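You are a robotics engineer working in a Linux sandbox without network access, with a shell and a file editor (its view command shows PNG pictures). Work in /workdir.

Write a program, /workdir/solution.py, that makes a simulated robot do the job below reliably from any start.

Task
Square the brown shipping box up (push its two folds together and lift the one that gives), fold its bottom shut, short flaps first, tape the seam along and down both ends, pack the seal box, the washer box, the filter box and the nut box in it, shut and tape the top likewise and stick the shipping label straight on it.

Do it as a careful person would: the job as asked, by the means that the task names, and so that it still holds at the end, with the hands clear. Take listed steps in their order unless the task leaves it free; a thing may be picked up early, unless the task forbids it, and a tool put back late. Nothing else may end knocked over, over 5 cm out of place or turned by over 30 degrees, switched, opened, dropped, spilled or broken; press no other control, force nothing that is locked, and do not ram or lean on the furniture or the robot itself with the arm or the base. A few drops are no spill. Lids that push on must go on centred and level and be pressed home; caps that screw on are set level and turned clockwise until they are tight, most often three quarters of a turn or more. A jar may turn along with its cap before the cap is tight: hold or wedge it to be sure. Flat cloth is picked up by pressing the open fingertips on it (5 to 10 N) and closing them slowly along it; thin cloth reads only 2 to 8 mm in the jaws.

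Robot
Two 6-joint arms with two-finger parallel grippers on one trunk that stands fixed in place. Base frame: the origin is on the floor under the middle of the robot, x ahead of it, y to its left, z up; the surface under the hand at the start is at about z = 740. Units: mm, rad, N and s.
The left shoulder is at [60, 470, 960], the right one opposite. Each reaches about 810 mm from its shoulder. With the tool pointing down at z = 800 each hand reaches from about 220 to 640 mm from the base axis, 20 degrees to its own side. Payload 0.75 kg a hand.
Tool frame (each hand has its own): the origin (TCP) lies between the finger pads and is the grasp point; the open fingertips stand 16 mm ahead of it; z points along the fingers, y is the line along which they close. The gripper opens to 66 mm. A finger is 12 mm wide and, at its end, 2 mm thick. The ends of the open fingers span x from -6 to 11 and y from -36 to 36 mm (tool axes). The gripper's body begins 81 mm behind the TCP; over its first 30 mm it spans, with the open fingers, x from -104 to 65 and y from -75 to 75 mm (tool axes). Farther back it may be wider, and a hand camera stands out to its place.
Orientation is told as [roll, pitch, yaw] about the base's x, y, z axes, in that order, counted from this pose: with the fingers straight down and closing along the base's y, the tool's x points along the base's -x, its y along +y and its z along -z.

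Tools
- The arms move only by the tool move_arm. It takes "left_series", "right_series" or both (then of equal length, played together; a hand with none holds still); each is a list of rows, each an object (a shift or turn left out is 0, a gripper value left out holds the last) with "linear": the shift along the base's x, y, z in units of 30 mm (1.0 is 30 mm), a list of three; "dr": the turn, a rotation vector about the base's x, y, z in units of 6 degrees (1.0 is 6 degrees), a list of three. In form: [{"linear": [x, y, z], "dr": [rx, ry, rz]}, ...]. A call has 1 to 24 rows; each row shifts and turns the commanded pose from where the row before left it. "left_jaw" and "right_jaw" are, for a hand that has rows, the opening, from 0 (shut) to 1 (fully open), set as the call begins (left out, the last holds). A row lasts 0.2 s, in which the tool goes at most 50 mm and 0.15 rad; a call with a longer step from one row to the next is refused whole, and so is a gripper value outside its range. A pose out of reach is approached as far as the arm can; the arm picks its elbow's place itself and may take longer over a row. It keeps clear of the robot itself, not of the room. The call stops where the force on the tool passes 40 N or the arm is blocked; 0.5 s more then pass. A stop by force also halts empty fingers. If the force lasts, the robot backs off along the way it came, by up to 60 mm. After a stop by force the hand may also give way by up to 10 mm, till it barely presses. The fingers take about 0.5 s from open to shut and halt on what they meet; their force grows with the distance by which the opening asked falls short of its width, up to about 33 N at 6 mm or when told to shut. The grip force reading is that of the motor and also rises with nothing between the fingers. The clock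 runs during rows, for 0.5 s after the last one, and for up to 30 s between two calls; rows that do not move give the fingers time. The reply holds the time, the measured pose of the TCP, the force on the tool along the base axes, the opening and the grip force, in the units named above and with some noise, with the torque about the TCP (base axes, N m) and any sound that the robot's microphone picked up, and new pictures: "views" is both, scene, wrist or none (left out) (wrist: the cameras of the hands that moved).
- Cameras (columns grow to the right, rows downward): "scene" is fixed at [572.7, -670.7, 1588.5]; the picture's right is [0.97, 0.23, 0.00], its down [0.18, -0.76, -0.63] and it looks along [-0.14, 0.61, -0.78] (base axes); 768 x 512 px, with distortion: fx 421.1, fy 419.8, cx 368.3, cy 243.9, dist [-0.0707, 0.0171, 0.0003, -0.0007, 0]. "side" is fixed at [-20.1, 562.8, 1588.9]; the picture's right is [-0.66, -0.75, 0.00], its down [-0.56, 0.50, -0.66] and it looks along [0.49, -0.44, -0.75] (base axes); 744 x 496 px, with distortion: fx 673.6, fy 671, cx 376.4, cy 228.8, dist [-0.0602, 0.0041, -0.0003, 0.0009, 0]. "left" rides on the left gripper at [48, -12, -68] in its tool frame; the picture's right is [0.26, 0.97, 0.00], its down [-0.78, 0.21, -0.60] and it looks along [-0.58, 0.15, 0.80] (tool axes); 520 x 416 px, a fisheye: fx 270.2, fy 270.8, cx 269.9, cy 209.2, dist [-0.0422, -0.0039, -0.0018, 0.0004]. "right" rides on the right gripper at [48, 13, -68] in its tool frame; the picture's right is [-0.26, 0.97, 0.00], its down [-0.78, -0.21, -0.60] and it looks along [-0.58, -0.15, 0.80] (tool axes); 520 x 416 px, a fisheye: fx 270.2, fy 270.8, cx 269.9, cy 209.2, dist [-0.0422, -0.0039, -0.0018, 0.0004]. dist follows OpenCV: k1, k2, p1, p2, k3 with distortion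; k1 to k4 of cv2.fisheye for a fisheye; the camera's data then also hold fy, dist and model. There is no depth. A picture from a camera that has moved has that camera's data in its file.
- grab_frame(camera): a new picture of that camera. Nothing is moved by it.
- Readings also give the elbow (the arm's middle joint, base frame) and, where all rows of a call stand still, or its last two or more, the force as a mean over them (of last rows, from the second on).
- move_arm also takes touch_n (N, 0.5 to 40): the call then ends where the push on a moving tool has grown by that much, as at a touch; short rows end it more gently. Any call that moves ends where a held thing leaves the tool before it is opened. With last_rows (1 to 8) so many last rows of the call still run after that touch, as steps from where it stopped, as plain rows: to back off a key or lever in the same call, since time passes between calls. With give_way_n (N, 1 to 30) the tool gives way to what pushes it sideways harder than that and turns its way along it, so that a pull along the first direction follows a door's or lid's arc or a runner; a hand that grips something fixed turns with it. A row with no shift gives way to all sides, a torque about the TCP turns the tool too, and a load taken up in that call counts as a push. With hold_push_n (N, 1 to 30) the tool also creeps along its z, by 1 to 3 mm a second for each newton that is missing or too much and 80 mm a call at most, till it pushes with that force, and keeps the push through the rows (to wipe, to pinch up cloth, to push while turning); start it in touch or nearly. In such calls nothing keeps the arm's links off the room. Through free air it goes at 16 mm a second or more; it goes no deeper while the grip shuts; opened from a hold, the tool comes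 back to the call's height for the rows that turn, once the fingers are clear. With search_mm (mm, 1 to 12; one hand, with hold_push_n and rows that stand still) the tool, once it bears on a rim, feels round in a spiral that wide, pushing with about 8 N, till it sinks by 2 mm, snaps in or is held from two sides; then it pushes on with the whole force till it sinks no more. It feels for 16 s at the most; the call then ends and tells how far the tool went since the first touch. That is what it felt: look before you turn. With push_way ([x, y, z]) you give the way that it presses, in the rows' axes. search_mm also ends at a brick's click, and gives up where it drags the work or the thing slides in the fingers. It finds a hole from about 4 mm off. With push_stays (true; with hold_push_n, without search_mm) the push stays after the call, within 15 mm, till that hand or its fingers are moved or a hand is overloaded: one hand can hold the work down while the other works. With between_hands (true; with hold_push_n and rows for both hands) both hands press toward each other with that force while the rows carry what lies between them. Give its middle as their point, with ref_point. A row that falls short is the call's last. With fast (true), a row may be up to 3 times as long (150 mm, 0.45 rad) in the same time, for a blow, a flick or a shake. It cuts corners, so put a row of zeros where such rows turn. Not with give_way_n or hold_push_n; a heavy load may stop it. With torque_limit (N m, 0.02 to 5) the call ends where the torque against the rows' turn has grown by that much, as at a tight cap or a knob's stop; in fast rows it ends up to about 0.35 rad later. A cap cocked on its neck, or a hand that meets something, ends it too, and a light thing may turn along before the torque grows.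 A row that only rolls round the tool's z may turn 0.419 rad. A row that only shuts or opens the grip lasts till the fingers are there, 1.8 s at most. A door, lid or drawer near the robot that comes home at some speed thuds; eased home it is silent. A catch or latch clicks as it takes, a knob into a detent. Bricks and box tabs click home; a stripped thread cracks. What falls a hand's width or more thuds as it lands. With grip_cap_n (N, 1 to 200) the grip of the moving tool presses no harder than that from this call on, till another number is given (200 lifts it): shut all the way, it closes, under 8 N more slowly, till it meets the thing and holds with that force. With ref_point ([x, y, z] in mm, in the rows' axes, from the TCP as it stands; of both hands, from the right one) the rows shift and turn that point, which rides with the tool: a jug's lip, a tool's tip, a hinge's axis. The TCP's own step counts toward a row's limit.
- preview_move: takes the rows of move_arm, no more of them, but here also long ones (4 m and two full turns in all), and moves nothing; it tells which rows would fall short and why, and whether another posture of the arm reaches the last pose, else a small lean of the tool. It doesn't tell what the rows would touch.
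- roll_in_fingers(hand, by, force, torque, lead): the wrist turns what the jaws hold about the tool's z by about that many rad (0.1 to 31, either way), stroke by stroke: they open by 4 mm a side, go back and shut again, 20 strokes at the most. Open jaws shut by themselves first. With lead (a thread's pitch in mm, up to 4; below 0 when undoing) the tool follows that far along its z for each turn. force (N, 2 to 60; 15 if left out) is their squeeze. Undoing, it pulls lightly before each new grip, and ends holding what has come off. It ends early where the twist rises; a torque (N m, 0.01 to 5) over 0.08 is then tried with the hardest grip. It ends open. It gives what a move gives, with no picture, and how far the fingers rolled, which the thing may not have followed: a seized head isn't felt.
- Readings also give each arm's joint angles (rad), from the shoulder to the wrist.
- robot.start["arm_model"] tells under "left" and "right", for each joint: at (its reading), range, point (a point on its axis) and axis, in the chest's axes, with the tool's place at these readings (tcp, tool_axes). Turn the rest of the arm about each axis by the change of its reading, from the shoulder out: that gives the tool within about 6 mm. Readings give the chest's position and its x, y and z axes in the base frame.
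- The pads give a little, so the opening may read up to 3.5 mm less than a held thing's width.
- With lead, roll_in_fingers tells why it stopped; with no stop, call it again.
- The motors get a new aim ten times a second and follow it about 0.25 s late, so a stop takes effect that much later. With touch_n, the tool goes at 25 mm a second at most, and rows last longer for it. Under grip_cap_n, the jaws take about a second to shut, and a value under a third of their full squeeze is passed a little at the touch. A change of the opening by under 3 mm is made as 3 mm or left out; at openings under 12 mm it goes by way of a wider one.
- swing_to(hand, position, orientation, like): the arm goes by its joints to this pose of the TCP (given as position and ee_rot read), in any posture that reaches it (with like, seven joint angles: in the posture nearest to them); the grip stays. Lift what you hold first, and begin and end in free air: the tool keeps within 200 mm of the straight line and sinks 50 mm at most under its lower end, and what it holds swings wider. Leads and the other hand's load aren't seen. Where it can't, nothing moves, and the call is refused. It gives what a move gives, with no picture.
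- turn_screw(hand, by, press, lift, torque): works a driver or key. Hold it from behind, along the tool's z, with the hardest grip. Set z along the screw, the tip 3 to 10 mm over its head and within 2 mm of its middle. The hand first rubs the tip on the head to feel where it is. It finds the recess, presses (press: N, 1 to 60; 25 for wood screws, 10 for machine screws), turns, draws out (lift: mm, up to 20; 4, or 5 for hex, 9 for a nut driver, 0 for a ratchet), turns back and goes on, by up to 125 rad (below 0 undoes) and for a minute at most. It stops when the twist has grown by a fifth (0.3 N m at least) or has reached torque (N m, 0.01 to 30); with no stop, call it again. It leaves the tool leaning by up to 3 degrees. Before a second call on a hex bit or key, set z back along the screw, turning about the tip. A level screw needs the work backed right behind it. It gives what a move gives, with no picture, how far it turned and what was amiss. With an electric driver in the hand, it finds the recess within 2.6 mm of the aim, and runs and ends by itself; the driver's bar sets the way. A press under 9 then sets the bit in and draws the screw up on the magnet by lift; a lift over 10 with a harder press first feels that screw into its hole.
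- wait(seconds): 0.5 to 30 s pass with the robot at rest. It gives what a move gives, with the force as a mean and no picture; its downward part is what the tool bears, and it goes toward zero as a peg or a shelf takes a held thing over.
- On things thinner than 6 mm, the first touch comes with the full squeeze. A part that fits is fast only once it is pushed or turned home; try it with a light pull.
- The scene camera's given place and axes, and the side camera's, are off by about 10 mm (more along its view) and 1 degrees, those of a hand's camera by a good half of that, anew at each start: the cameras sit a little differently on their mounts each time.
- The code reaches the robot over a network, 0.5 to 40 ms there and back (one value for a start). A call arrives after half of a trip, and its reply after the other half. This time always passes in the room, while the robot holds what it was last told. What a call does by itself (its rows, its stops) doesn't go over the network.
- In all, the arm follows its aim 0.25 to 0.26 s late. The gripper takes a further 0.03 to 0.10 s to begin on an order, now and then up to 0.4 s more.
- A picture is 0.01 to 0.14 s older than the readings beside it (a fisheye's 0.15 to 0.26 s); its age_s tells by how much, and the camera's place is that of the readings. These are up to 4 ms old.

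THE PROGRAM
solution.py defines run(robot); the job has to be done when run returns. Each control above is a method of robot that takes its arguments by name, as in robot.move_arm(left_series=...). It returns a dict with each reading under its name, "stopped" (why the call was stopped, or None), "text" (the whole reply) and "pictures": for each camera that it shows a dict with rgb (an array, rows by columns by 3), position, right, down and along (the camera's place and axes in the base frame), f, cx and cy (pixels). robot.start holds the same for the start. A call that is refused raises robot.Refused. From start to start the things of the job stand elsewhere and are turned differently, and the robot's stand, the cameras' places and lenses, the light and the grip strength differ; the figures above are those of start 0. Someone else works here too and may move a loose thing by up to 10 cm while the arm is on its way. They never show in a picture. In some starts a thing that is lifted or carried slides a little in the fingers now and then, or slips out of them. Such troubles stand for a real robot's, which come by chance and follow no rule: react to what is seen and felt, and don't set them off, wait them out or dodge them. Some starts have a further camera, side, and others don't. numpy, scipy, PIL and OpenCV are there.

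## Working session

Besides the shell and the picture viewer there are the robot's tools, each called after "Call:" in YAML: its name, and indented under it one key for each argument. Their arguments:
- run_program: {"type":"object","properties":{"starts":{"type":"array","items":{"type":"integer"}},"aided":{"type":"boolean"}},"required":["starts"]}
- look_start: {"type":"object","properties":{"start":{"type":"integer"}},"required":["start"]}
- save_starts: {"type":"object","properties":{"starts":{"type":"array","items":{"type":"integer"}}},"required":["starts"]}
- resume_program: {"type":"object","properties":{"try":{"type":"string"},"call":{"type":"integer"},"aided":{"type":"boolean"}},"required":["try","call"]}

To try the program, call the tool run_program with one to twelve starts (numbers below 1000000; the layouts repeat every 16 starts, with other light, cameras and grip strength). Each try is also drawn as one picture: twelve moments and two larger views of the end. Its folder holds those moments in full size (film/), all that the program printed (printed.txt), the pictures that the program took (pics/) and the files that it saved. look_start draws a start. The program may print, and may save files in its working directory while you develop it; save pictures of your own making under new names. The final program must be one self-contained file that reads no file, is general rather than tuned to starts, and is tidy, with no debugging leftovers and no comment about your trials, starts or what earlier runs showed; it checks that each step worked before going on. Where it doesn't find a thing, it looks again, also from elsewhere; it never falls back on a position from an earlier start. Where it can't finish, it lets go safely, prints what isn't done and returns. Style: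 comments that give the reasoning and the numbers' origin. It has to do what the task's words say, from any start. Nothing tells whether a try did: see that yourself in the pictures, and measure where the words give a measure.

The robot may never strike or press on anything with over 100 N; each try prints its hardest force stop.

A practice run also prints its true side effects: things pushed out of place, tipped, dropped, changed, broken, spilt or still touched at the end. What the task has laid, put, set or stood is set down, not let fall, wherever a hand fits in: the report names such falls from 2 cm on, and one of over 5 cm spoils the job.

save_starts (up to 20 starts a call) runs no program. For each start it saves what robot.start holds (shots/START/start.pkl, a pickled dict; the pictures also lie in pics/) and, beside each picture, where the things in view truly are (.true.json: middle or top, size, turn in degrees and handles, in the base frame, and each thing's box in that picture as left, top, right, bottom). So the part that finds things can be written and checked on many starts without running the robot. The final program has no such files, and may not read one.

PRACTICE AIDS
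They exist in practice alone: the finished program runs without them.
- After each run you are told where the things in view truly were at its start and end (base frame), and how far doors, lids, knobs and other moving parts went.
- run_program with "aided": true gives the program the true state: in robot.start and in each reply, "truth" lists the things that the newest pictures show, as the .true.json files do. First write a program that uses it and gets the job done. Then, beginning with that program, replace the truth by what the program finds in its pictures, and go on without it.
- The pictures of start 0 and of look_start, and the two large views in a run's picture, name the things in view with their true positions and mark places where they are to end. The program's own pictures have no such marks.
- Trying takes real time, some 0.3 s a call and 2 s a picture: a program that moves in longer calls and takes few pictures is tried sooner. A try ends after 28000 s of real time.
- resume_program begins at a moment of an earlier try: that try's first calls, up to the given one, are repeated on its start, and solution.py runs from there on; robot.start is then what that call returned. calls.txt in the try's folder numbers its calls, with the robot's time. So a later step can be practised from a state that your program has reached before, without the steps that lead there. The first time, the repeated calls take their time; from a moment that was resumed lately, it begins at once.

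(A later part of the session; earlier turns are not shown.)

```bash
cd /workdir && cat src/motion.py src/boxwork.py src/seeing.py
```

```text
from shapes import *

HANDS = ('left', 'right')
# How far each joint trails its command through friction (rad).
PLAY = vec(0.004, 0.010, 0.010, 0.003, 0.004, 0.003)
# The joints' stiffness (N m/rad), from how far each gives under a known load.
STIFFNESS = vec(80, 175, 220, 35, 150, 10)
TIP = vec(2, 0, 16)
# Where each hand's camera is meant to sit, from the robot's description.
MOUNT = {hand: Pose([47.6, -12.5 * s, -68.5], Rotation.from_matrix(np.column_stack(
    [[0.255 * s, 0.967, 0], [-0.776, 0.205 * s, -0.596], [-0.577, 0.151 * s, 0.803]])).as_matrix())
    for hand, s in SIDE.items()}


def capped(v, limit):
    return v * min(1.0, limit / (np.linalg.norm(v) + 1e-9))


def tip_pose(point, R, local=(3, 0, 16)):
    return Pose(np.asarray(point, float) - R @ vec(*local), R)


def nudged(hand, pose, q, change):
    """The pose after a small change of the joint angles q."""
    shift = jacobian(hand, q) @ change
    return Pose(pose.p + 1000 * shift[:3], from_rotvec(shift[3:]) @ pose.R)


class Snag(Exception):
    """A move that was stopped by a force or a lost grip, or that did not have its effect."""


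class Rig:
    def __init__(self, robot):
        self.robot = robot
        self.reply = robot.start
        self.offsets = {h: np.zeros(6) for h in HANDS}
        self.mount = dict(MOUNT)
        self.slack = (10.0, 3.0)
        self.cast = {h: np.zeros(2) for h in HANDS}
        self.aim = {h: self.pose(h) for h in HANDS}
        self.lead = {h: np.zeros(6) for h in HANDS}

    def pose(self, hand):
        R = Rotation.from_euler('xyz', self.reply[hand + '_ee_rot']).as_matrix() @ TOOL_DOWN
        return nudged(hand, Pose(self.reply[hand + '_position'], R), self.joints(hand), self.offsets[hand])

    def force(self, hand):
        return vec(*self.reply[hand + '_force'])

    def width(self, hand):
        return self.reply[hand + '_gripper_width']

    def joints(self, hand):
        return np.delete(self.reply[hand + '_joint angles'], 2)

    def solve(self, hand, pose):
        return joints_for(hand, pose, np.sign(self.joints(hand)[4]))[0]

    def loaded(self, hand, pose, *loads):
        """What to command for the soft arm to stand at `pose` while it exerts (force, point of the tool) pairs."""
        q = self.solve(hand, pose)
        at, axes, points = forward(hand, q)
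        torque = sum(np.cross(axes, at @ point - points) @ force / 1000 for force, point in loads)
        bent = forward(hand, q + torque / STIFFNESS)[0]
        return Pose(pose.p + bent.p - at.p, bent.R)

    def anchor(self, *hands):
        for hand in hands:
            self.aim[hand] = self.pose(hand)

    def _rows(self, hand, path):
        def command(pose, q, lead):
            return nudged(hand, pose, q, PLAY * lead - self.offsets[hand])

        q, lead = self.solve(hand, self.aim[hand]), self.lead[hand]
        at, rows = command(self.aim[hand], q, lead), []
        for pose in path:
            q_next = self.solve(hand, pose)
            lead, q = np.clip(lead + wrap(q_next - q) / 0.003, -1, 1), q_next
            to = command(pose, q, lead)
            step, spin = to.p - at.p, rotvec(to.R @ at.R.T)
            step *= min(1, 49.5 / (np.linalg.norm(step) + 1e-9))
            spin *= min(1, 0.149 / (np.linalg.norm(spin) + 1e-9))
            rows.append({'linear': (step / 30).tolist(), 'dr': (np.degrees(spin) / 6).tolist()})
            at = Pose(at.p + step, from_rotvec(spin) @ at.R)
        self.aim[hand], self.lead[hand] = path[-1], lead
        return rows

    def play(self, paths, jaws=None, **options):
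        """Runs lists of poses, one a row, in calls of 24 rows at most."""
        count = max(len(p) for p in paths.values())
        paths = {h: list(p) + [p[-1]] * (count - len(p)) for h, p in paths.items()}
        for first in range(0, count, 24):
            args = dict(options)
            for hand, path in paths.items():
                args[hand + '_series'] = self._rows(hand, path[first:first + 24])
                if jaws and hand in jaws:
                    args[hand + '_jaw'] = float(np.clip(jaws[hand] / 66, 0, 1))
            self.reply = self.robot.move_arm(**args)
            if self.reply['stopped']:
                self.lead.update({h: np.zeros(6) for h in paths})
                self.anchor(*paths)
                raise Snag(self.reply['stopped'])
            short = [h for h in paths if any(key.startswith(h + ' hand') and 'reach' in key for key in self.reply)]
            self.anchor(*short)

    def move(self, left=None, right=None, step=30.0, jaws=None, rest=0, **options):
        """Straight moves through the given poses (one or a list a hand), both hands in step."""
        ways = {h: ([w] if isinstance(w, Pose) else list(w)) for h, w in zip(HANDS, (left, right)) if w is not None}
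        for h in (jaws or {}):
            ways.setdefault(h, [self.aim[h]])
        paths = {h: [] for h in ways}
        at = {h: self.aim[h] for h in ways}
        for k in range(max(len(w) for w in ways.values())):
            to = {h: w[min(k, len(w) - 1)] for h, w in ways.items()}
            n = max(max(np.linalg.norm(to[h].p - at[h].p) / step,
                        np.linalg.norm(rotvec(to[h].R @ at[h].R.T)) / min(0.12, step / 150)) for h in ways)
            n = max(1, int(np.ceil(n - 1e-6)))
            for h in ways:
                paths[h] += [at[h].towards(to[h], (i + 1) / n) for i in range(n)]
            at = to
        for h in ways:
            paths[h] += [at[h]] * rest
        self.play(paths, jaws, **options)

    def travel(self, left=None, right=None, jaws=None, **options):
        """A move through free air with the joints turning evenly, which keeps the wrists from stretching straight."""
        ways = {h: ([w] if isinstance(w, Pose) else list(w)) for h, w in zip(HANDS, (left, right)) if w is not None}
        paths = {}
        for hand, way in ways.items():
            q = [self.solve(hand, pose) for pose in [self.aim[hand]] + way]
            path = []
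            for a, b in zip(q, q[1:]):
                fine = [forward(hand, a + (b - a) * s)[0] for s in np.linspace(0, 1, 9)]
                need = max(max(np.linalg.norm(v.p - u.p) / 42, np.linalg.norm(rotvec(v.R @ u.R.T)) / 0.13)
                           for u, v in zip(fine, fine[1:]))
                n = max(1, int(np.ceil(max(8 * need, np.abs(b - a).max() / 0.2))))
                path += [forward(hand, a + (b - a) * (i + 1) / n)[0] for i in range(n)]
            paths[hand] = path
        self.play(paths, jaws, **options)

    def rise(self, height, *hands):
        """Straight up, for those of the hands whose fingertips are lower."""
        low = {h: self.aim[h].shifted((height - self.aim[h].p[2]) * Z) for h in hands if self.aim[h].p[2] < height - 5}
        if low:
            self.move(**low)

    def reach(self, left=None, right=None, within=2.5, **options):
        """A move through free air, made good from the readings until the hands stand where they should."""
        goals = {h: (w if isinstance(w, Pose) else w[-1]) for h, w in zip(HANDS, (left, right)) if w is not None}
        self.move(left, right, **options)
        for _ in range(3):
            self.anchor(*goals)
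            off = {h: g for h, g in goals.items() if np.linalg.norm(self.pose(h).p - g.p) > within
                   or np.linalg.norm(rotvec(self.pose(h).R @ g.R.T)) > within / 100}
            if not off:
                break
            self.move(**off, step=10)
        self.anchor(*goals)

    def wait(self, seconds):
        self.reply = self.robot.wait(seconds=seconds)

    def look(self, *hands):
        """Pictures from the hands' cameras, once the arms have come to rest."""
        self.wait(0.5)
        views = [View(self.robot.grab_frame(camera=h)['pictures'][h], self.slack, self.cast[h]) for h in hands]
        for hand, view in zip(hands, views):
            view.pose = self.pose(hand) @ self.mount[hand]
        return views

    def compliance(self, hand, pose, point=TIP):
        """How far (mm) a point of the tool gives for each newton on it."""
        at, axes, points = forward(hand, self.solve(hand, pose))
        J = np.cross(axes, at @ point - points).T
        return J @ (J / STIFFNESS).T / 1000

    def push(self, paths, forces, limit=18.0, gain=0.6, step=8.0, every=2):
        """Leads the fingertips along paths against a load. The expected forces are fed forward, and what the
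        tips still lag behind is turned into more force, up to `limit` newtons."""
        trim = {h: np.zeros(3) for h in paths}
        count = len(next(iter(paths.values())))
        for first in range(0, count, every):
            ways = {}
            for h in paths:
                ways[h] = []
                for pose, force in list(zip(paths[h], forces[h]))[first:first + every]:
                    ways[h].append(self.loaded(h, pose, (capped(force + trim[h], limit), TIP)))
            self.move(**ways, step=step)
            for h in paths:
                k = min(first + every, count) - 1
                lag = paths[h][k] @ TIP - self.pose(h) @ TIP
                # Joint friction takes up about 3 mm, which is no sign of a missing force.
                more = np.linalg.solve(self.compliance(h, paths[h][k]) + np.eye(3), lag)
                trim[h] = capped(forces[h][k] + trim[h] + gain * more, limit) - forces[h][k]
from contextlib import suppress
from motion import *


class Trouble(Exception):
    """A step that cannot be finished."""


def hand_axes(azimuth, dip, roll=0.0):
    return tool_axes(heading(azimuth, dip), heading(azimuth + 90)) @ turn(Z, roll)


def azimuth_of(direction):
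    return np.degrees(np.arctan2(direction[1], direction[0]))


def level(point, yaw):
    return Pose(point, turn(Z, yaw))


def touching(point, normal, R, width=0.0):
    """Tool pose whose fingertips, `width` apart, just touch the plane through `point` with this outward normal."""
    reach = 6 * abs(R[:, 0] @ normal) + (2 + width / 2) * abs(R[:, 1] @ normal)
    return tip_pose(point + normal * reach, R, (2, 0, 16))


def apart(a, b):
    """Distance (mm) and angle (degrees) between two poses."""
    return np.linalg.norm(a.p - b.p), np.degrees(np.linalg.norm(rotvec(a.R @ b.R.T)))


def park(rig, *hands):
    """Out of the other hand's way, higher than anything on the table."""
    rig.travel(**{h: Pose([320, 400 * SIDE[h], 1100], hand_axes(-20 * SIDE[h], 75)) for h in hands})


def withdraw(rig, height):
    """After a snag: lets go of any flap, and takes both hands straight up."""
    rig.anchor(*HANDS)
    for _ in range(3):
        with suppress(Snag):
            rig.move(jaws={h: max(rig.width(h), 20) for h in HANDS}, rest=2, grip_cap_n=200)
            rig.move(**{h: rig.aim[h] @ Pose(-15 * Z) for h in HANDS}, step=10)
            rig.rise(height, *HANDS)
            return
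from scipy.optimize import least_squares
from boxwork import *


def within_reach(hand, pose, spare=20.0):
    short = max(0, spare - joints_for(hand, pose)[1])
    return pose.shifted(short * unit(SHOULDER[hand] - pose @ vec(0, 0, -HAND)))


def vantage(hand, target, distance, azimuth, dip, roll=0.0):
    """The hand placed so that its camera has the target in the upper half of the picture, clear of the fingers."""
    R = hand_axes(azimuth, dip, roll)
    ray = R @ MOUNT[hand].R @ unit([0, -0.22, 1])
    return within_reach(hand, Pose(np.asarray(target, float) - distance * ray - R @ MOUNT[hand].p, R))


OPEN = {'left': 66, 'right': 66}
# Azimuth, dip and roll of the looks at the flat box that tell most about the joints' zero points.
CALIBRATION_LOOKS = {'left': ((-60, 55, -90), (-80, 55, 0), (-100, 65, 0), (-20, 55, 90)),
                     'right': ((20, 55, -90), (100, 65, 0), (80, 55, 45), (80, 55, 135))}
FLAT = 2.0
# Logarithms of red and of blue over green of brown board; what a camera shows beyond that is its colour cast.
CARDBOARD = vec(0.2, -0.36)


def lying_frame(values):
    return Pose(values[:3], turn(Z, values[3]))


def flat_middle(values):
    return lying_frame(values) @ vec(0, -INNER_W, 8)


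def sight(rig, hands, target, examine, what, distance=370, dip=72):
    """Looks at the target from up to four places, until `examine` finds the thing in the pictures."""
    for swing, farther, steeper in ((18, 0, 0), (-8, 70, 8), (30, -20, -8), (5, 140, 14)):
        rig.travel(**{h: vantage(h, target, distance + farther, azimuth_of(target - SHOULDER[h]) - SIDE[h] * swing,
                                 dip + steeper) for h in hands}, jaws={h: 66 for h in hands})
        views = rig.look(*hands)
        fit = examine(views)
        rig.seen(what, views, fit)
        if fit.quality > 0.7:
            return fit
    raise Trouble(what + ' was not found')


def find_flat_box(rig):
    def examine(views):
        paints = [view.cardboard() for view in views]
        start = likeliest(views, paints, lying_box, vec(450, 75, TABLE, 0, FLAT), vec(180, 260, 0, 45, 0))
        return Fit(views, paints, lying_box, start, [50, 50, 0, 20, 0], reaches=(30, 20, 12, 6, 4, 3))

    return sight(rig, HANDS, vec(440, 0, TABLE), examine, 'the flat box', 420).x


def see_lying_box(rig, guess, hands=HANDS):
    def examine(views):
        paints = [view.cardboard() for view in views]
        guesses = [np.r_[guess[:4], corner] for corner in (guess[4], 88, 48, FLAT, 68, 25)]
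        return locate(views, paints, lying_box, guesses, [30, 30, 0, 10, 15], [130, 130, 0, 35, 0])

    return sight(rig, hands, flat_middle(guess), examine, 'the lying box', 400).x


def find_table_edge(rig):
    """The x at which the table's green begins in front of the robot, with the hands over the table."""
    x, y = np.meshgrid(np.arange(120, 420, 3.0), np.arange(-220, 220, 10.0))
    points = np.stack([x, y, np.full_like(x, TABLE)], -1)
    green = np.max([sample(view.table(), view.project(points)) for view in rig.look(*HANDS)], 0)
    begins = cv2.blur(green, (5, 1)) > 0.6
    if begins.any(1).sum() < 8:
        raise Trouble('the table was not found')
    return np.percentile(x[0, begins.argmax(1)][begins.any(1)], 30)


GUN_MIDDLE = vec(-140, 50, 0)


def fit_gun(views, guess):
    """The gun lying on its mat: the fit, and the pose of its roller."""
    for view in views:
        # The mat is as dark as the fingers, but here they hide little.
        view.known = np.ones_like(view.known)
    middle, parts = guess @ Pose(GUN_MIDDLE), [(p - GUN_MIDDLE, yaw, half) for p, yaw, half in GUN]
    fit = locate(views, [view.warm() for view in views], rigid(parts, middle), [np.zeros(6)], [30, 30, 1, 0, 0, 10],
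                 [170, 200, 0, 0, 0, 50], enough=0.75)
    return fit, adjusted(middle, fit.x) @ Pose(-GUN_MIDDLE)


def see_gun(rig, guess, distance):
    fit = sight(rig, ['right'], guess @ GUN_MIDDLE, lambda views: fit_gun(views, guess)[0], 'the tape gun', distance, 78)
    return adjusted(guess @ Pose(GUN_MIDDLE), fit.x) @ Pose(-GUN_MIDDLE)


def calibrate(rig, flat):
    """The joints' zero points are off by a degree or two and the cameras by millimetres. The fingertips show how each
    camera sits, and the flat box, seen from eight sides, shows the joints' errors. Returns the box, or None if the
    looks disagree because it was moved meanwhile."""
    looks, pictures, tints = [], {h: [] for h in HANDS}, {h: [] for h in HANDS}
    for k in range(4):
        rig.travel(**{h: vantage(h, flat_middle(flat), 330, *CALIBRATION_LOOKS[h][k]) for h in HANDS}, jaws=OPEN)
        for hand, view in zip(HANDS, rig.look(*HANDS)):
            view.slack *= 3
            fit = Fit([view], [view.cardboard()], lying_box, flat, np.zeros(5), reaches=(30, 20, 12, 6, 4, 3))
            pictures[hand].append(view)
            if fit.quality > 0.7:
                looks.append((hand, rig.pose(hand), rig.joints(hand), fit.poses[0], np.linalg.cholesky(fit.information).T))
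                uv = view.project(flat_middle(flat) + 60 * CORNERS[None] * [1, 2, 0], fit.poses[0])
                tints[hand].append([np.median(sample(tint, uv)) for tint in (view.red, view.blue)])
    if min(sum(look[0] == h for look in looks) for h in HANDS) < 3:
        return None
    mounts = {}
    for hand, views in pictures.items():
        # In the mean of the pictures the fingers stay dark and everything behind them is grey.
        view = views[0].showing(np.mean([v.rgb for v in views], 0), (6.0, 0.6))
        view.pose = MOUNT[hand]
        fit = Fit([view], [ramp(view.light, 85, 55)], finger_edges(66), [0], [0], reaches=(30, 20, 12, 6, 3))
        mounts[hand] = fit.poses[0], np.linalg.cholesky(fit.information).T
    size = np.r_[np.tile(np.r_[np.radians([0.6, 0.4, 0.5, 1.5, 1.5, 2.5]), 5, 5, 5, np.radians([0.6] * 3)], 2), 30, 30, 5]

    def unpack(u):
        p = u * size
        return {'left': p[:12], 'right': p[12:24]}, flat + [p[24], p[25], 0, p[26], 0]

    def misfit(u):
        arms, box = unpack(u)
        back, rows = lying_frame(flat) @ lying_frame(box).inv(), []
        for hand, pose, q, seen, weight in looks:
            eye = back @ nudged(hand, pose, q, arms[hand][:6]) @ corrected(mounts[hand][0], arms[hand][6:])
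            rows.append(weight @ np.r_[eye.p - seen.p, rotvec(eye.R @ seen.R.T)])
        return np.concatenate(rows + [mounts[h][1] @ arms[h][6:] for h in HANDS] + [u])

    result = least_squares(misfit, np.zeros(27), loss='soft_l1', f_scale=2)
    arms, box = unpack(result.x)
    rig.note('calibration n %d chi %.2f max %.1f' % (len(looks), np.sqrt(np.mean(result.fun ** 2)), np.abs(result.fun).max()),
             [np.degrees(arms[h][:6]) for h in HANDS], box)
    if np.sqrt(np.mean(result.fun ** 2)) > 2:
        return None
    for hand in HANDS:
        rig.offsets[hand] = rig.offsets[hand] + arms[hand][:6]
        rig.mount[hand] = corrected(mounts[hand][0], arms[hand][6:])
        rig.cast[hand] = np.median(tints[hand], 0) - CARDBOARD
    rig.slack = (1.5, 0.3)
    rig.anchor(*HANDS)
    return box


class Box:
    """The standing box: pose of its top's middle (x towards the right arm's end), corner angle, and the angles by
    which the flaps above (left, right, near, far) and below are folded inward."""

    def __init__(self, top, corner, flaps, under):
        self.top, self.corner, self.flaps, self.under = top, corner, np.array(flaps, float), under
        self.left, self.right, self.near, self.far = self.flaps


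def fit_box(views, box, flaps):
    paints, shape = [view.cardboard() for view in views], standing_box(box.top, box.under)
    guesses = [np.r_[np.zeros(6), box.corner, angles] for angles in (flaps, box.flaps)]
    return locate(views, paints, shape, guesses, [20, 20, 1.5, 1, 1, 8, 4] + [25] * 4, [120, 120, 0, 0, 0, 35, 0] + [0] * 4)


def see_box(job, flaps=None, hands=HANDS):
    rig, box = job.rig, job.box
    rig.rise(box.top.p[2] + 115, *hands)
    x = sight(rig, hands, box.top.p, lambda views: fit_box(views, box, box.flaps if flaps is None else flaps), 'the box').x
    top = adjusted(box.top, x)
    job.box = Box(level(top.p, azimuth_of(top.R[:, 0])), x[6], x[7:], box.under)
    rig.note('   top', job.box.top.p, azimuth_of(top.R[:, 0]))
    return job.box
```

```bash
cd /workdir && cat src/squaring.py src/closing.py
```

```text
from seeing import *

SPOT_YAW = -32.0


def survey(job):
    rig = job.rig
    for _ in range(3):
        job.lying = calibrate(rig, find_flat_box(rig))
        if job.lying is not None:
            break
    else:
        raise Trouble('the cameras could not be calibrated')
    job.edge = find_table_edge(rig)
    job.gun = see_gun(rig, Pose([590, -380, TABLE + 35]), 400)
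    job.spot = vec(np.clip(job.edge + 130, 380, 415), max(-45, job.gun.p[1] + 256))


def slide_flat(rig, flat, goal):
    """Both hands press their open fingertips on the flat box, which grips them better than the table, and move it."""
    def press(frame, height):
        return {h: frame @ tip_pose(vec(-30, y, height), hand_axes(-SIDE[h] * 52, 62), TIP)
                for h, y in (('left', 50), ('right', -190))}

    start, end = lying_frame(flat), lying_frame(goal)
    rig.travel(**press(start, 80))
    rig.reach(**press(start, 30))
    drag = 4 * capped(end.p - start.p, 10) / 10
    for frame, force in ((start, -9 * Z), (end, drag - 9 * Z)):
        rig.move(**{h: rig.loaded(h, p, (force, TIP)) for h, p in press(frame, 10).items()}, step=8)
    rig.move(**press(end, 25), step=8)
    rig.anchor(*HANDS)
    rig.rise(TABLE + 120, *HANDS)


def place_flat(job):
    """Moves the flat box to where both fingertips find table beside it and the right hand clears the gun."""
    for _ in range(4):
        flat = job.lying = see_lying_box(job.rig, job.lying)
        goal = flat.copy()
        goal[0] = np.clip(flat[0], 466, 480)
        goal[1] = max(min(flat[1], 110), job.gun.p[1] + 420)
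        goal[3] = np.clip(flat[3], -3, 2)
        job.rig.note('flat', flat, goal)
        if np.abs(goal - flat)[:2].max() < 8 and abs(goal[3] - flat[3]) < 3:
            return
        slide_flat(job.rig, flat, goal)
    job.lying = see_lying_box(job.rig, job.lying)


def spatula(point, azimuth, dip, width):
    """The hand with one finger above the other and the lower fingertip at `point`."""
    R = tool_axes(heading(azimuth, dip), heading(azimuth, dip - 90))
    return tip_pose(point, R, (3, -max(2, width / 2 + 1), 16))


def clamp_pose(frame, x, z):
    return frame @ spatula(vec(x, -20, z), -10, 48, 0)


def wedge_pose(frame, y, z):
    return frame @ spatula(vec(-70, y, z), 95, 58, 66)


def lifting_pose(frame, angle, shut):
    """The right fingertip on the end wall, which turns up about the fold between the two lower panels."""
    a = np.radians(angle)
    radius = 125 if shut else np.interp(angle, [0, 30, 80], [145, 144, 138])
    point = vec(np.interp(angle, [10, 60], [-70, -40]), -INNER_L - radius * np.cos(a) - 3 * np.sin(a),
                2 + radius * np.sin(a) - 3 * min(0, np.cos(a)))
    return frame @ spatula(point, np.interp(angle, [60, 130], [95, 82]), np.interp(angle, [10, 50], [58, 47]), 0 if shut else 66)


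def close_look(job, hand):
    """The lying box as this hand's own camera sees it from where it is, which takes the arm's last errors out."""
    views = job.rig.look(hand)
    fit = Fit(views, [views[0].cardboard()], lying_box, job.lying, [10, 10, 4, 3, 0], reaches=(30, 20, 12, 6, 4, 3))
    job.rig.seen('the lying box ' + hand, views, fit)
    return lying_frame(fit.x if fit.quality > 0.6 else job.lying)


def press_down(rig, hand, pose, force):
    """Presses the fingertip on what lies at `pose`; returns how much higher it has come to rest."""
    rig.move(**{hand: rig.loaded(hand, pose, (-force * Z, TIP)).shifted(-3 * Z)}, step=4)
    return rig.pose(hand).p[2] - pose.p[2]


def clamp_flap(job):
    """The lower long flap stands out 4 mm from under the short flap above it. The left fingertip comes in at the
    height of the gap between the two until it nudges the box, and presses on that ledge. Returns the height of the
    hand with the tip on the bare table."""
    rig = job.rig
    for height in (5.5, 7.0, 4.5):
        rig.reach(left=clamp_pose(lying_frame(job.lying), -150, 30))
        frame = close_look(job, 'left')
        rig.reach(left=clamp_pose(frame, -145, 10), step=10)
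        frame = frame.shifted(press_down(rig, 'left', clamp_pose(frame, -145, 0), 8) * Z)
        rig.move(left=clamp_pose(frame, -145, 12), step=6)
        for x in (-135, -128, -122):
            rig.reach(left=clamp_pose(frame, x, height), within=1.0, step=4)
        rest = press_down(rig, 'left', clamp_pose(frame, -120, 0), 9)
        rig.note('  rest', frame.inv() @ (rig.pose('left') @ vec(3, -2, 16)))
        if 1.8 < rest < 6.5:
            return clamp_pose(frame, 0, 0).p[2]
        release_flap(rig, frame)
    raise Snag('the fingertip missed the flap')


def release_flap(rig, frame):
    rig.move(left=rig.pose('left').shifted(3 * Z), step=5)
    rig.move(left=rig.aim['left'].shifted(frame.R @ vec(-25, 0, 20)), step=10)
    rig.anchor('left')


def swing_wall(rig, frame, start, end, shut):
    angles = np.linspace(start, end, int(abs(end - start) / 8) + 2)[1:]
    rig.move(right=[lifting_pose(frame, a, shut) for a in angles], step=12)


def lift_fold(job, floor):
    """The right finger's pad presses against the right fold, which lies 5 mm over the table, and carries it up."""
    rig = job.rig
    rig.reach(right=wedge_pose(lying_frame(job.lying), -285, 30))
    frame = close_look(job, 'right')
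    rig.reach(right=wedge_pose(frame, -278, 10), step=10)
    frame = frame.shifted(press_down(rig, 'right', wedge_pose(frame, -278, 0), 6) * Z)
    rig.move(right=wedge_pose(frame, -278, 8), step=6)
    for y in (-268, -257):
        rig.reach(right=wedge_pose(frame, y, 2.5), within=1.5, step=5)
    rig.note('  in', frame.inv() @ (rig.pose('right') @ vec(3, -34, 16)))
    for start, end in ((0, 20), (20, 40), (40, 65), (65, 100)):
        swing_wall(rig, frame, start, end, False)
        if rig.pose('left').p[2] < floor + 1.2:
            break
    else:
        rig.wait(10)
    rig.note('lifted %d left %.1f' % (end, rig.pose('left').p[2] - floor))
    back = end - 15 if end == 100 else 5
    swing_wall(rig, frame, end, back, False)
    rig.move(right=rig.aim['right'].shifted(frame.R @ vec(0, -110 if end == 100 else -30, 30)), step=12)


def overfold(job, depth):
    """The creases spring back by about 45 degrees, so the shut fingertips lay the wall over by that much too far."""
    rig, frame, corner = job.rig, lying_frame(job.lying), job.lying[4]
    start = lifting_pose(frame, corner - 14, True)
    rig.travel(right=start.shifted(frame.R @ vec(0, -40, 60)), jaws={'right': 0})
    rig.reach(right=[start.shifted(frame.R @ vec(0, -25, 0)), start])
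    swing_wall(rig, frame, corner - 14, depth, True)
    rig.note('deep')
    rig.wait(20)
    swing_wall(rig, frame, depth, 60, True)


def see_corner(job, hands):
    job.rig.rise(TABLE + 220, *hands)
    job.lying = see_lying_box(job.rig, job.lying, hands)
    return job.lying[4]


def open_up(job):
    rig, depth = job.rig, 135
    if job.lying[4] < 25:
        place_flat(job)
    frame = lying_frame(job.lying)
    rig.travel(left=clamp_pose(frame, -160, 130), right=wedge_pose(frame, -285, 170), jaws={'left': 0, 'right': 66})
    floor = clamp_flap(job)
    if job.lying[4] < 25:
        lift_fold(job, floor)
    for _ in range(3):
        if rig.pose('left').p[2] < floor + 1.2 or not 25 < see_corner(job, ['right']) < 86:
            break
        depth = 135 if job.lying[4] < 65 else min(150, depth + 91 - job.lying[4])
        overfold(job, depth)
    release_flap(rig, frame)


def square_box(job):
    for _ in range(5):
        try:
            open_up(job)
        except Snag:
            withdraw(job.rig, TABLE + 220)
        if see_corner(job, HANDS) > 83:
            return
    raise Trouble('the box could not be squared up')


def lying_pose(values):
    """The lying box's middle and axes: x along it, y up, z away from the robot."""
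    corner = np.radians(values[4])
    return lying_frame(values) @ Pose([0, -INNER_W * np.cos(corner), BOARD + INNER_W * np.sin(corner)], LYING)


def stand_up(job):
    """The left hand takes the upper long flap at the near end and stands the box on its far end, bottom up."""
    rig = job.rig
    box = lying_pose(job.lying)
    grip = Pose([25 - INNER_W * np.cos(np.radians(job.lying[4])), 76.75, -102], tool_axes(turn(Y, -25) @ Z, Y))
    way, swing = [], SPOT_YAW + 90 - job.lying[3]
    for s in np.linspace(0, 1, 10):
        R = turn(Z, s * swing) @ box.R @ turn(X, 90 * s)
        xy = box.p[:2] + (job.spot - box.p[:2]) * min(1, 1.5 * s)
        way.append(Pose([*xy, TABLE + 12 + 127 * abs(R[2, 2]) + HALF_W * abs(R[2, 1])], R) @ grip)
    park(rig, 'right')
    rig.travel(left=(box @ grip @ Pose(-70 * Z)).shifted(90 * Z), jaws={'left': 66})
    rig.reach(left=box @ grip @ Pose(-60 * Z))
    rig.reach(left=box @ grip, step=15)
    rig.move(jaws={'left': 0}, rest=4)
    rig.note('pinched', rig.width('left'))
    rig.move(left=way[0], step=10)
    rig.move(left=way[1:], step=20)
    rig.move(left=way[-1].shifted(-12 * Z), step=8, rest=2)
    rig.note('down')
    rig.move(jaws={'left': 50}, rest=3)
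    rig.move(left=rig.aim['left'] @ Pose(-70 * Z), step=20)
    job.box = Box(level([*job.spot, TABLE + 127 + HALF_H], SPOT_YAW), 180 - job.lying[4], np.zeros(4), 0)
    see_box(job)
from squaring import *

LONG_HINGE, SHORT_HINGE = vec(0, 76.75, -1.75), vec(111.75, 0, -5.75)
# The long flaps are worked a little off the middle, towards the left arm, which has less reach to spare.
ALONG = -20.0


def hinge_of(out):
    return out * (abs(out[0]) * SHORT_HINGE[0] + abs(out[1]) * LONG_HINGE[1]) + Z * (SHORT_HINGE[2] if out[0] else LONG_HINGE[2])


def flap_axes(out, angle):
    """Direction from hinge to edge, and outer normal, of a flap folded inward by `angle` (axes of the top)."""
    a = np.radians(angle)
    return np.cos(a) * Z - np.sin(a) * out, np.cos(a) * out + np.sin(a) * Z


def short_pose(hand, angle):
    """Shut fingertips on the outer face of the short flap on that hand's side. Both hands lean 15 degrees towards the
    right shoulder, which lifts the bulky end of the camera mount over the upright long flaps and spares the right arm's
    reach; the tips go 24 mm the other way, so that the grippers' racks pass between the long flaps."""
    if hand == 'left':
        R = turn(X, 15) @ hand_axes(0, np.interp(angle, [90, 150], [66, 82]), -90)
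    else:
        R = turn(X, np.interp(angle, [20, 60], [25, 15])) @ hand_axes(180, np.interp(angle, [90, 150], [82, 86]), 90)
    out = -SIDE[hand] * X
    up, normal = flap_axes(out, angle)
    radius = np.interp(angle, [0, 50], [58, 46])
    return touching(hinge_of(out) + radius * up + BOARD / 2 * normal + 24 * Y, normal, R)


def long_pose(hand, angle):
    """Shut fingertips on the outer face of the long flap on that hand's side."""
    out = SIDE[hand] * Y
    R = hand_axes(5, 61) if hand == 'left' else hand_axes(95, 56)
    up, normal = flap_axes(out, angle)
    radius = np.interp(angle, [30, 90], [62, 48])
    return touching(hinge_of(out) + ALONG * X + radius * up + BOARD / 2 * normal, normal, R)


def pinch_pose(angle):
    """Left hand astride the far flap."""
    upright = Pose([ALONG - 3, 76.75, 50], hand_axes(0, np.interp(angle, [-25, -10], [55, 68])))
    return upright.turned(turn(X, angle), LONG_HINGE)


def back_stop(gap):
    return touching(vec(ALONG, -HALF_W - gap, -16), -Y, hand_axes(90, 57))


def crease_force(angle, rest, full):
    """A crease is elastic over the first 45 degrees and then yields at about the same moment."""
    return full * np.clip((angle - rest) / 35, 0, 1)


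def above(top, pose):
    """The pose lifted until the fingertips clear the upright flaps."""
    return pose.shifted(max(0, top.p[2] + 115 - pose.p[2]) * Z)


def fold_short_flaps(job):
    """A crease keeps two thirds of a fold that is held for some seconds, so 152 degrees leave the flaps level."""
    rig, top, rests = job.rig, job.box.top, {'left': job.box.left, 'right': job.box.right}
    start = {h: top @ short_pose(h, rests[h] - 16) for h in HANDS}
    rig.travel(**{h: above(top, p) for h, p in start.items()}, jaws={h: 0 for h in HANDS})
    rig.reach(**{h: p.shifted(35 * Z) for h, p in start.items()})
    rig.reach(**start, step=12)
    angles = {h: np.r_[np.linspace(rests[h] - 4, 152, 14), 152, 152] for h in HANDS}
    paths = {h: [top @ short_pose(h, a) for a in angles[h]] for h in HANDS}
    forces = {h: [-top.R @ flap_axes(-SIDE[h] * X, a)[1] * crease_force(a, rests[h], 7) for a in angles[h]] for h in HANDS}
    rig.push(paths, forces, limit=15)
    rig.note('deep')
    rig.wait(6)
    rig.move(**{h: [top @ short_pose(h, 120), top @ short_pose(h, 90), above(top, top @ short_pose(h, 90))]
                for h in HANDS}, step=15)


def pinch_far_flap(rig, top, angle):
    pose = top @ pinch_pose(angle)
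    clear = pose.shifted(55 * top.R @ flap_axes(Y, angle)[0])
    rig.travel(left=above(top, clear), jaws={'left': 44})
    rig.reach(left=clear)
    rig.reach(left=pose, step=15)
    rig.move(jaws={'left': 0}, rest=3, grip_cap_n=200)
    if rig.width('left') < 1:
        raise Snag('the far flap is not between the fingers')


def leave_far_flap(rig, top, angle):
    rig.move(jaws={'left': 40}, rest=2)
    rig.anchor('left')
    clear = rig.aim['left'].shifted(55 * top.R @ flap_axes(Y, angle)[0])
    rig.move(left=[clear, above(top, clear)], step=20)


def off_spot(job):
    distance, angle = apart(job.box.top, level([*job.spot, job.box.top.p[2]], SPOT_YAW))
    return distance > 14 or angle > 5


def drag_to_spot(job):
    rig, box = job.rig, job.box
    goal = level([*job.spot, box.top.p[2]], SPOT_YAW)
    park(rig, 'right')
    pinch_far_flap(rig, box.top, box.far)
    rig.reach(left=goal @ pinch_pose(box.far), step=10)
    leave_far_flap(rig, goal, box.far)
    box.top = goal


def fold_near_flap(job):
    """The left hand holds the far flap. It gives by a centimetre, and the box with it, so the right hand follows."""
    rig, top, rest = job.rig, job.box.top, job.box.near
    pinch_far_flap(rig, top, job.box.far)
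    hold, across = rig.pose('left'), top.R[:, 1]
    start = top @ long_pose('right', rest - 14)
    beside = start.shifted(-across * np.interp(rest, [-30, 0], [30, 5]))
    rig.travel(right=above(top, beside), jaws={'right': 0})
    rig.reach(right=[beside, start], step=20)
    angle, shift = rest - 8, 0.0
    for _ in range(16):
        to = min(90, angle + 15)
        force = -top.R @ flap_axes(-Y, to)[1] * crease_force(to, rest, 9)
        rig.move(right=rig.loaded('right', (top @ long_pose('right', to)).shifted(shift * across), (force, TIP)),
                 left=rig.loaded('left', hold, (-across * (force @ across), np.zeros(3))), step=8)
        shift = (rig.pose('left').p - hold.p) @ across
        _, y, z = top.inv() @ (rig.pose('right') @ TIP) - hinge_of(-Y) - shift * Y
        angle = np.degrees(np.arctan2(y, z) + np.arcsin(min(1, 6 / np.hypot(y, z))))
        if to == 90:
            break
    rig.note('near down')
    rig.wait(2)
    rig.move(right=[(top @ long_pose('right', a)).shifted(shift * across) for a in (70, 45, 20)]
             + [(top @ back_stop(30)).shifted(70 * Z)], left=hold, step=15)
    leave_far_flap(rig, top, job.box.far)


def fold_far_flap(job):
    """The right hand, which is stiff that way, backs the near wall."""
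    rig, top, rest = job.rig, job.box.top, job.box.far
    start = top @ long_pose('left', rest - 16)
    beside = start.shifted(top.R[:, 1] * np.interp(rest, [-30, 0], [25, 5]))
    rig.travel(left=above(top, beside), right=above(top, top @ back_stop(25)), jaws={'left': 0, 'right': 60})
    rig.reach(left=[beside, start], right=[(top @ back_stop(25)).shifted(30 * Z), top @ back_stop(15)], step=20)
    rig.move(right=top @ back_stop(-3), step=6)
    angles = np.r_[np.arange(rest - 4, 85, 11), 90, 90, 90]
    rig.push({'left': [top @ long_pose('left', a) for a in angles]},
             {'left': [-top.R @ flap_axes(Y, a)[1] * crease_force(a, rest, 8) for a in angles]}, limit=15, every=1)
    rig.note('far down')
    rig.wait(2)
    rig.move(left=[top @ long_pose('left', a) for a in (75, 55, 35)] + [(top @ long_pose('left', 25)).shifted(40 * Z)], step=15)
    rig.move(right=(top @ back_stop(50)).shifted(70 * Z))


def fold_flaps(job):
    """Short flaps first. The long ones spring back to about 50 degrees, from where one hand can press both down."""
    for _ in range(12):
        box = job.box
        expected = box.flaps.copy()
        if off_spot(job) and box.far < 20:
            step = drag_to_spot
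        elif min(box.left, box.right) < 78 and max(box.near, box.far) < 20:
            step, expected[:2] = fold_short_flaps, 90
        elif box.near < 38:
            step, expected[2] = fold_near_flap, 50
        elif box.far < 38:
            step, expected[3] = fold_far_flap, 50
        else:
            return
        job.rig.note('-- ' + step.__name__, '')
        try:
            step(job)
        except Snag:
            withdraw(job.rig, box.top.p[2] + 115)
        see_box(job, expected)
    raise Trouble('the flaps could not be folded')
```

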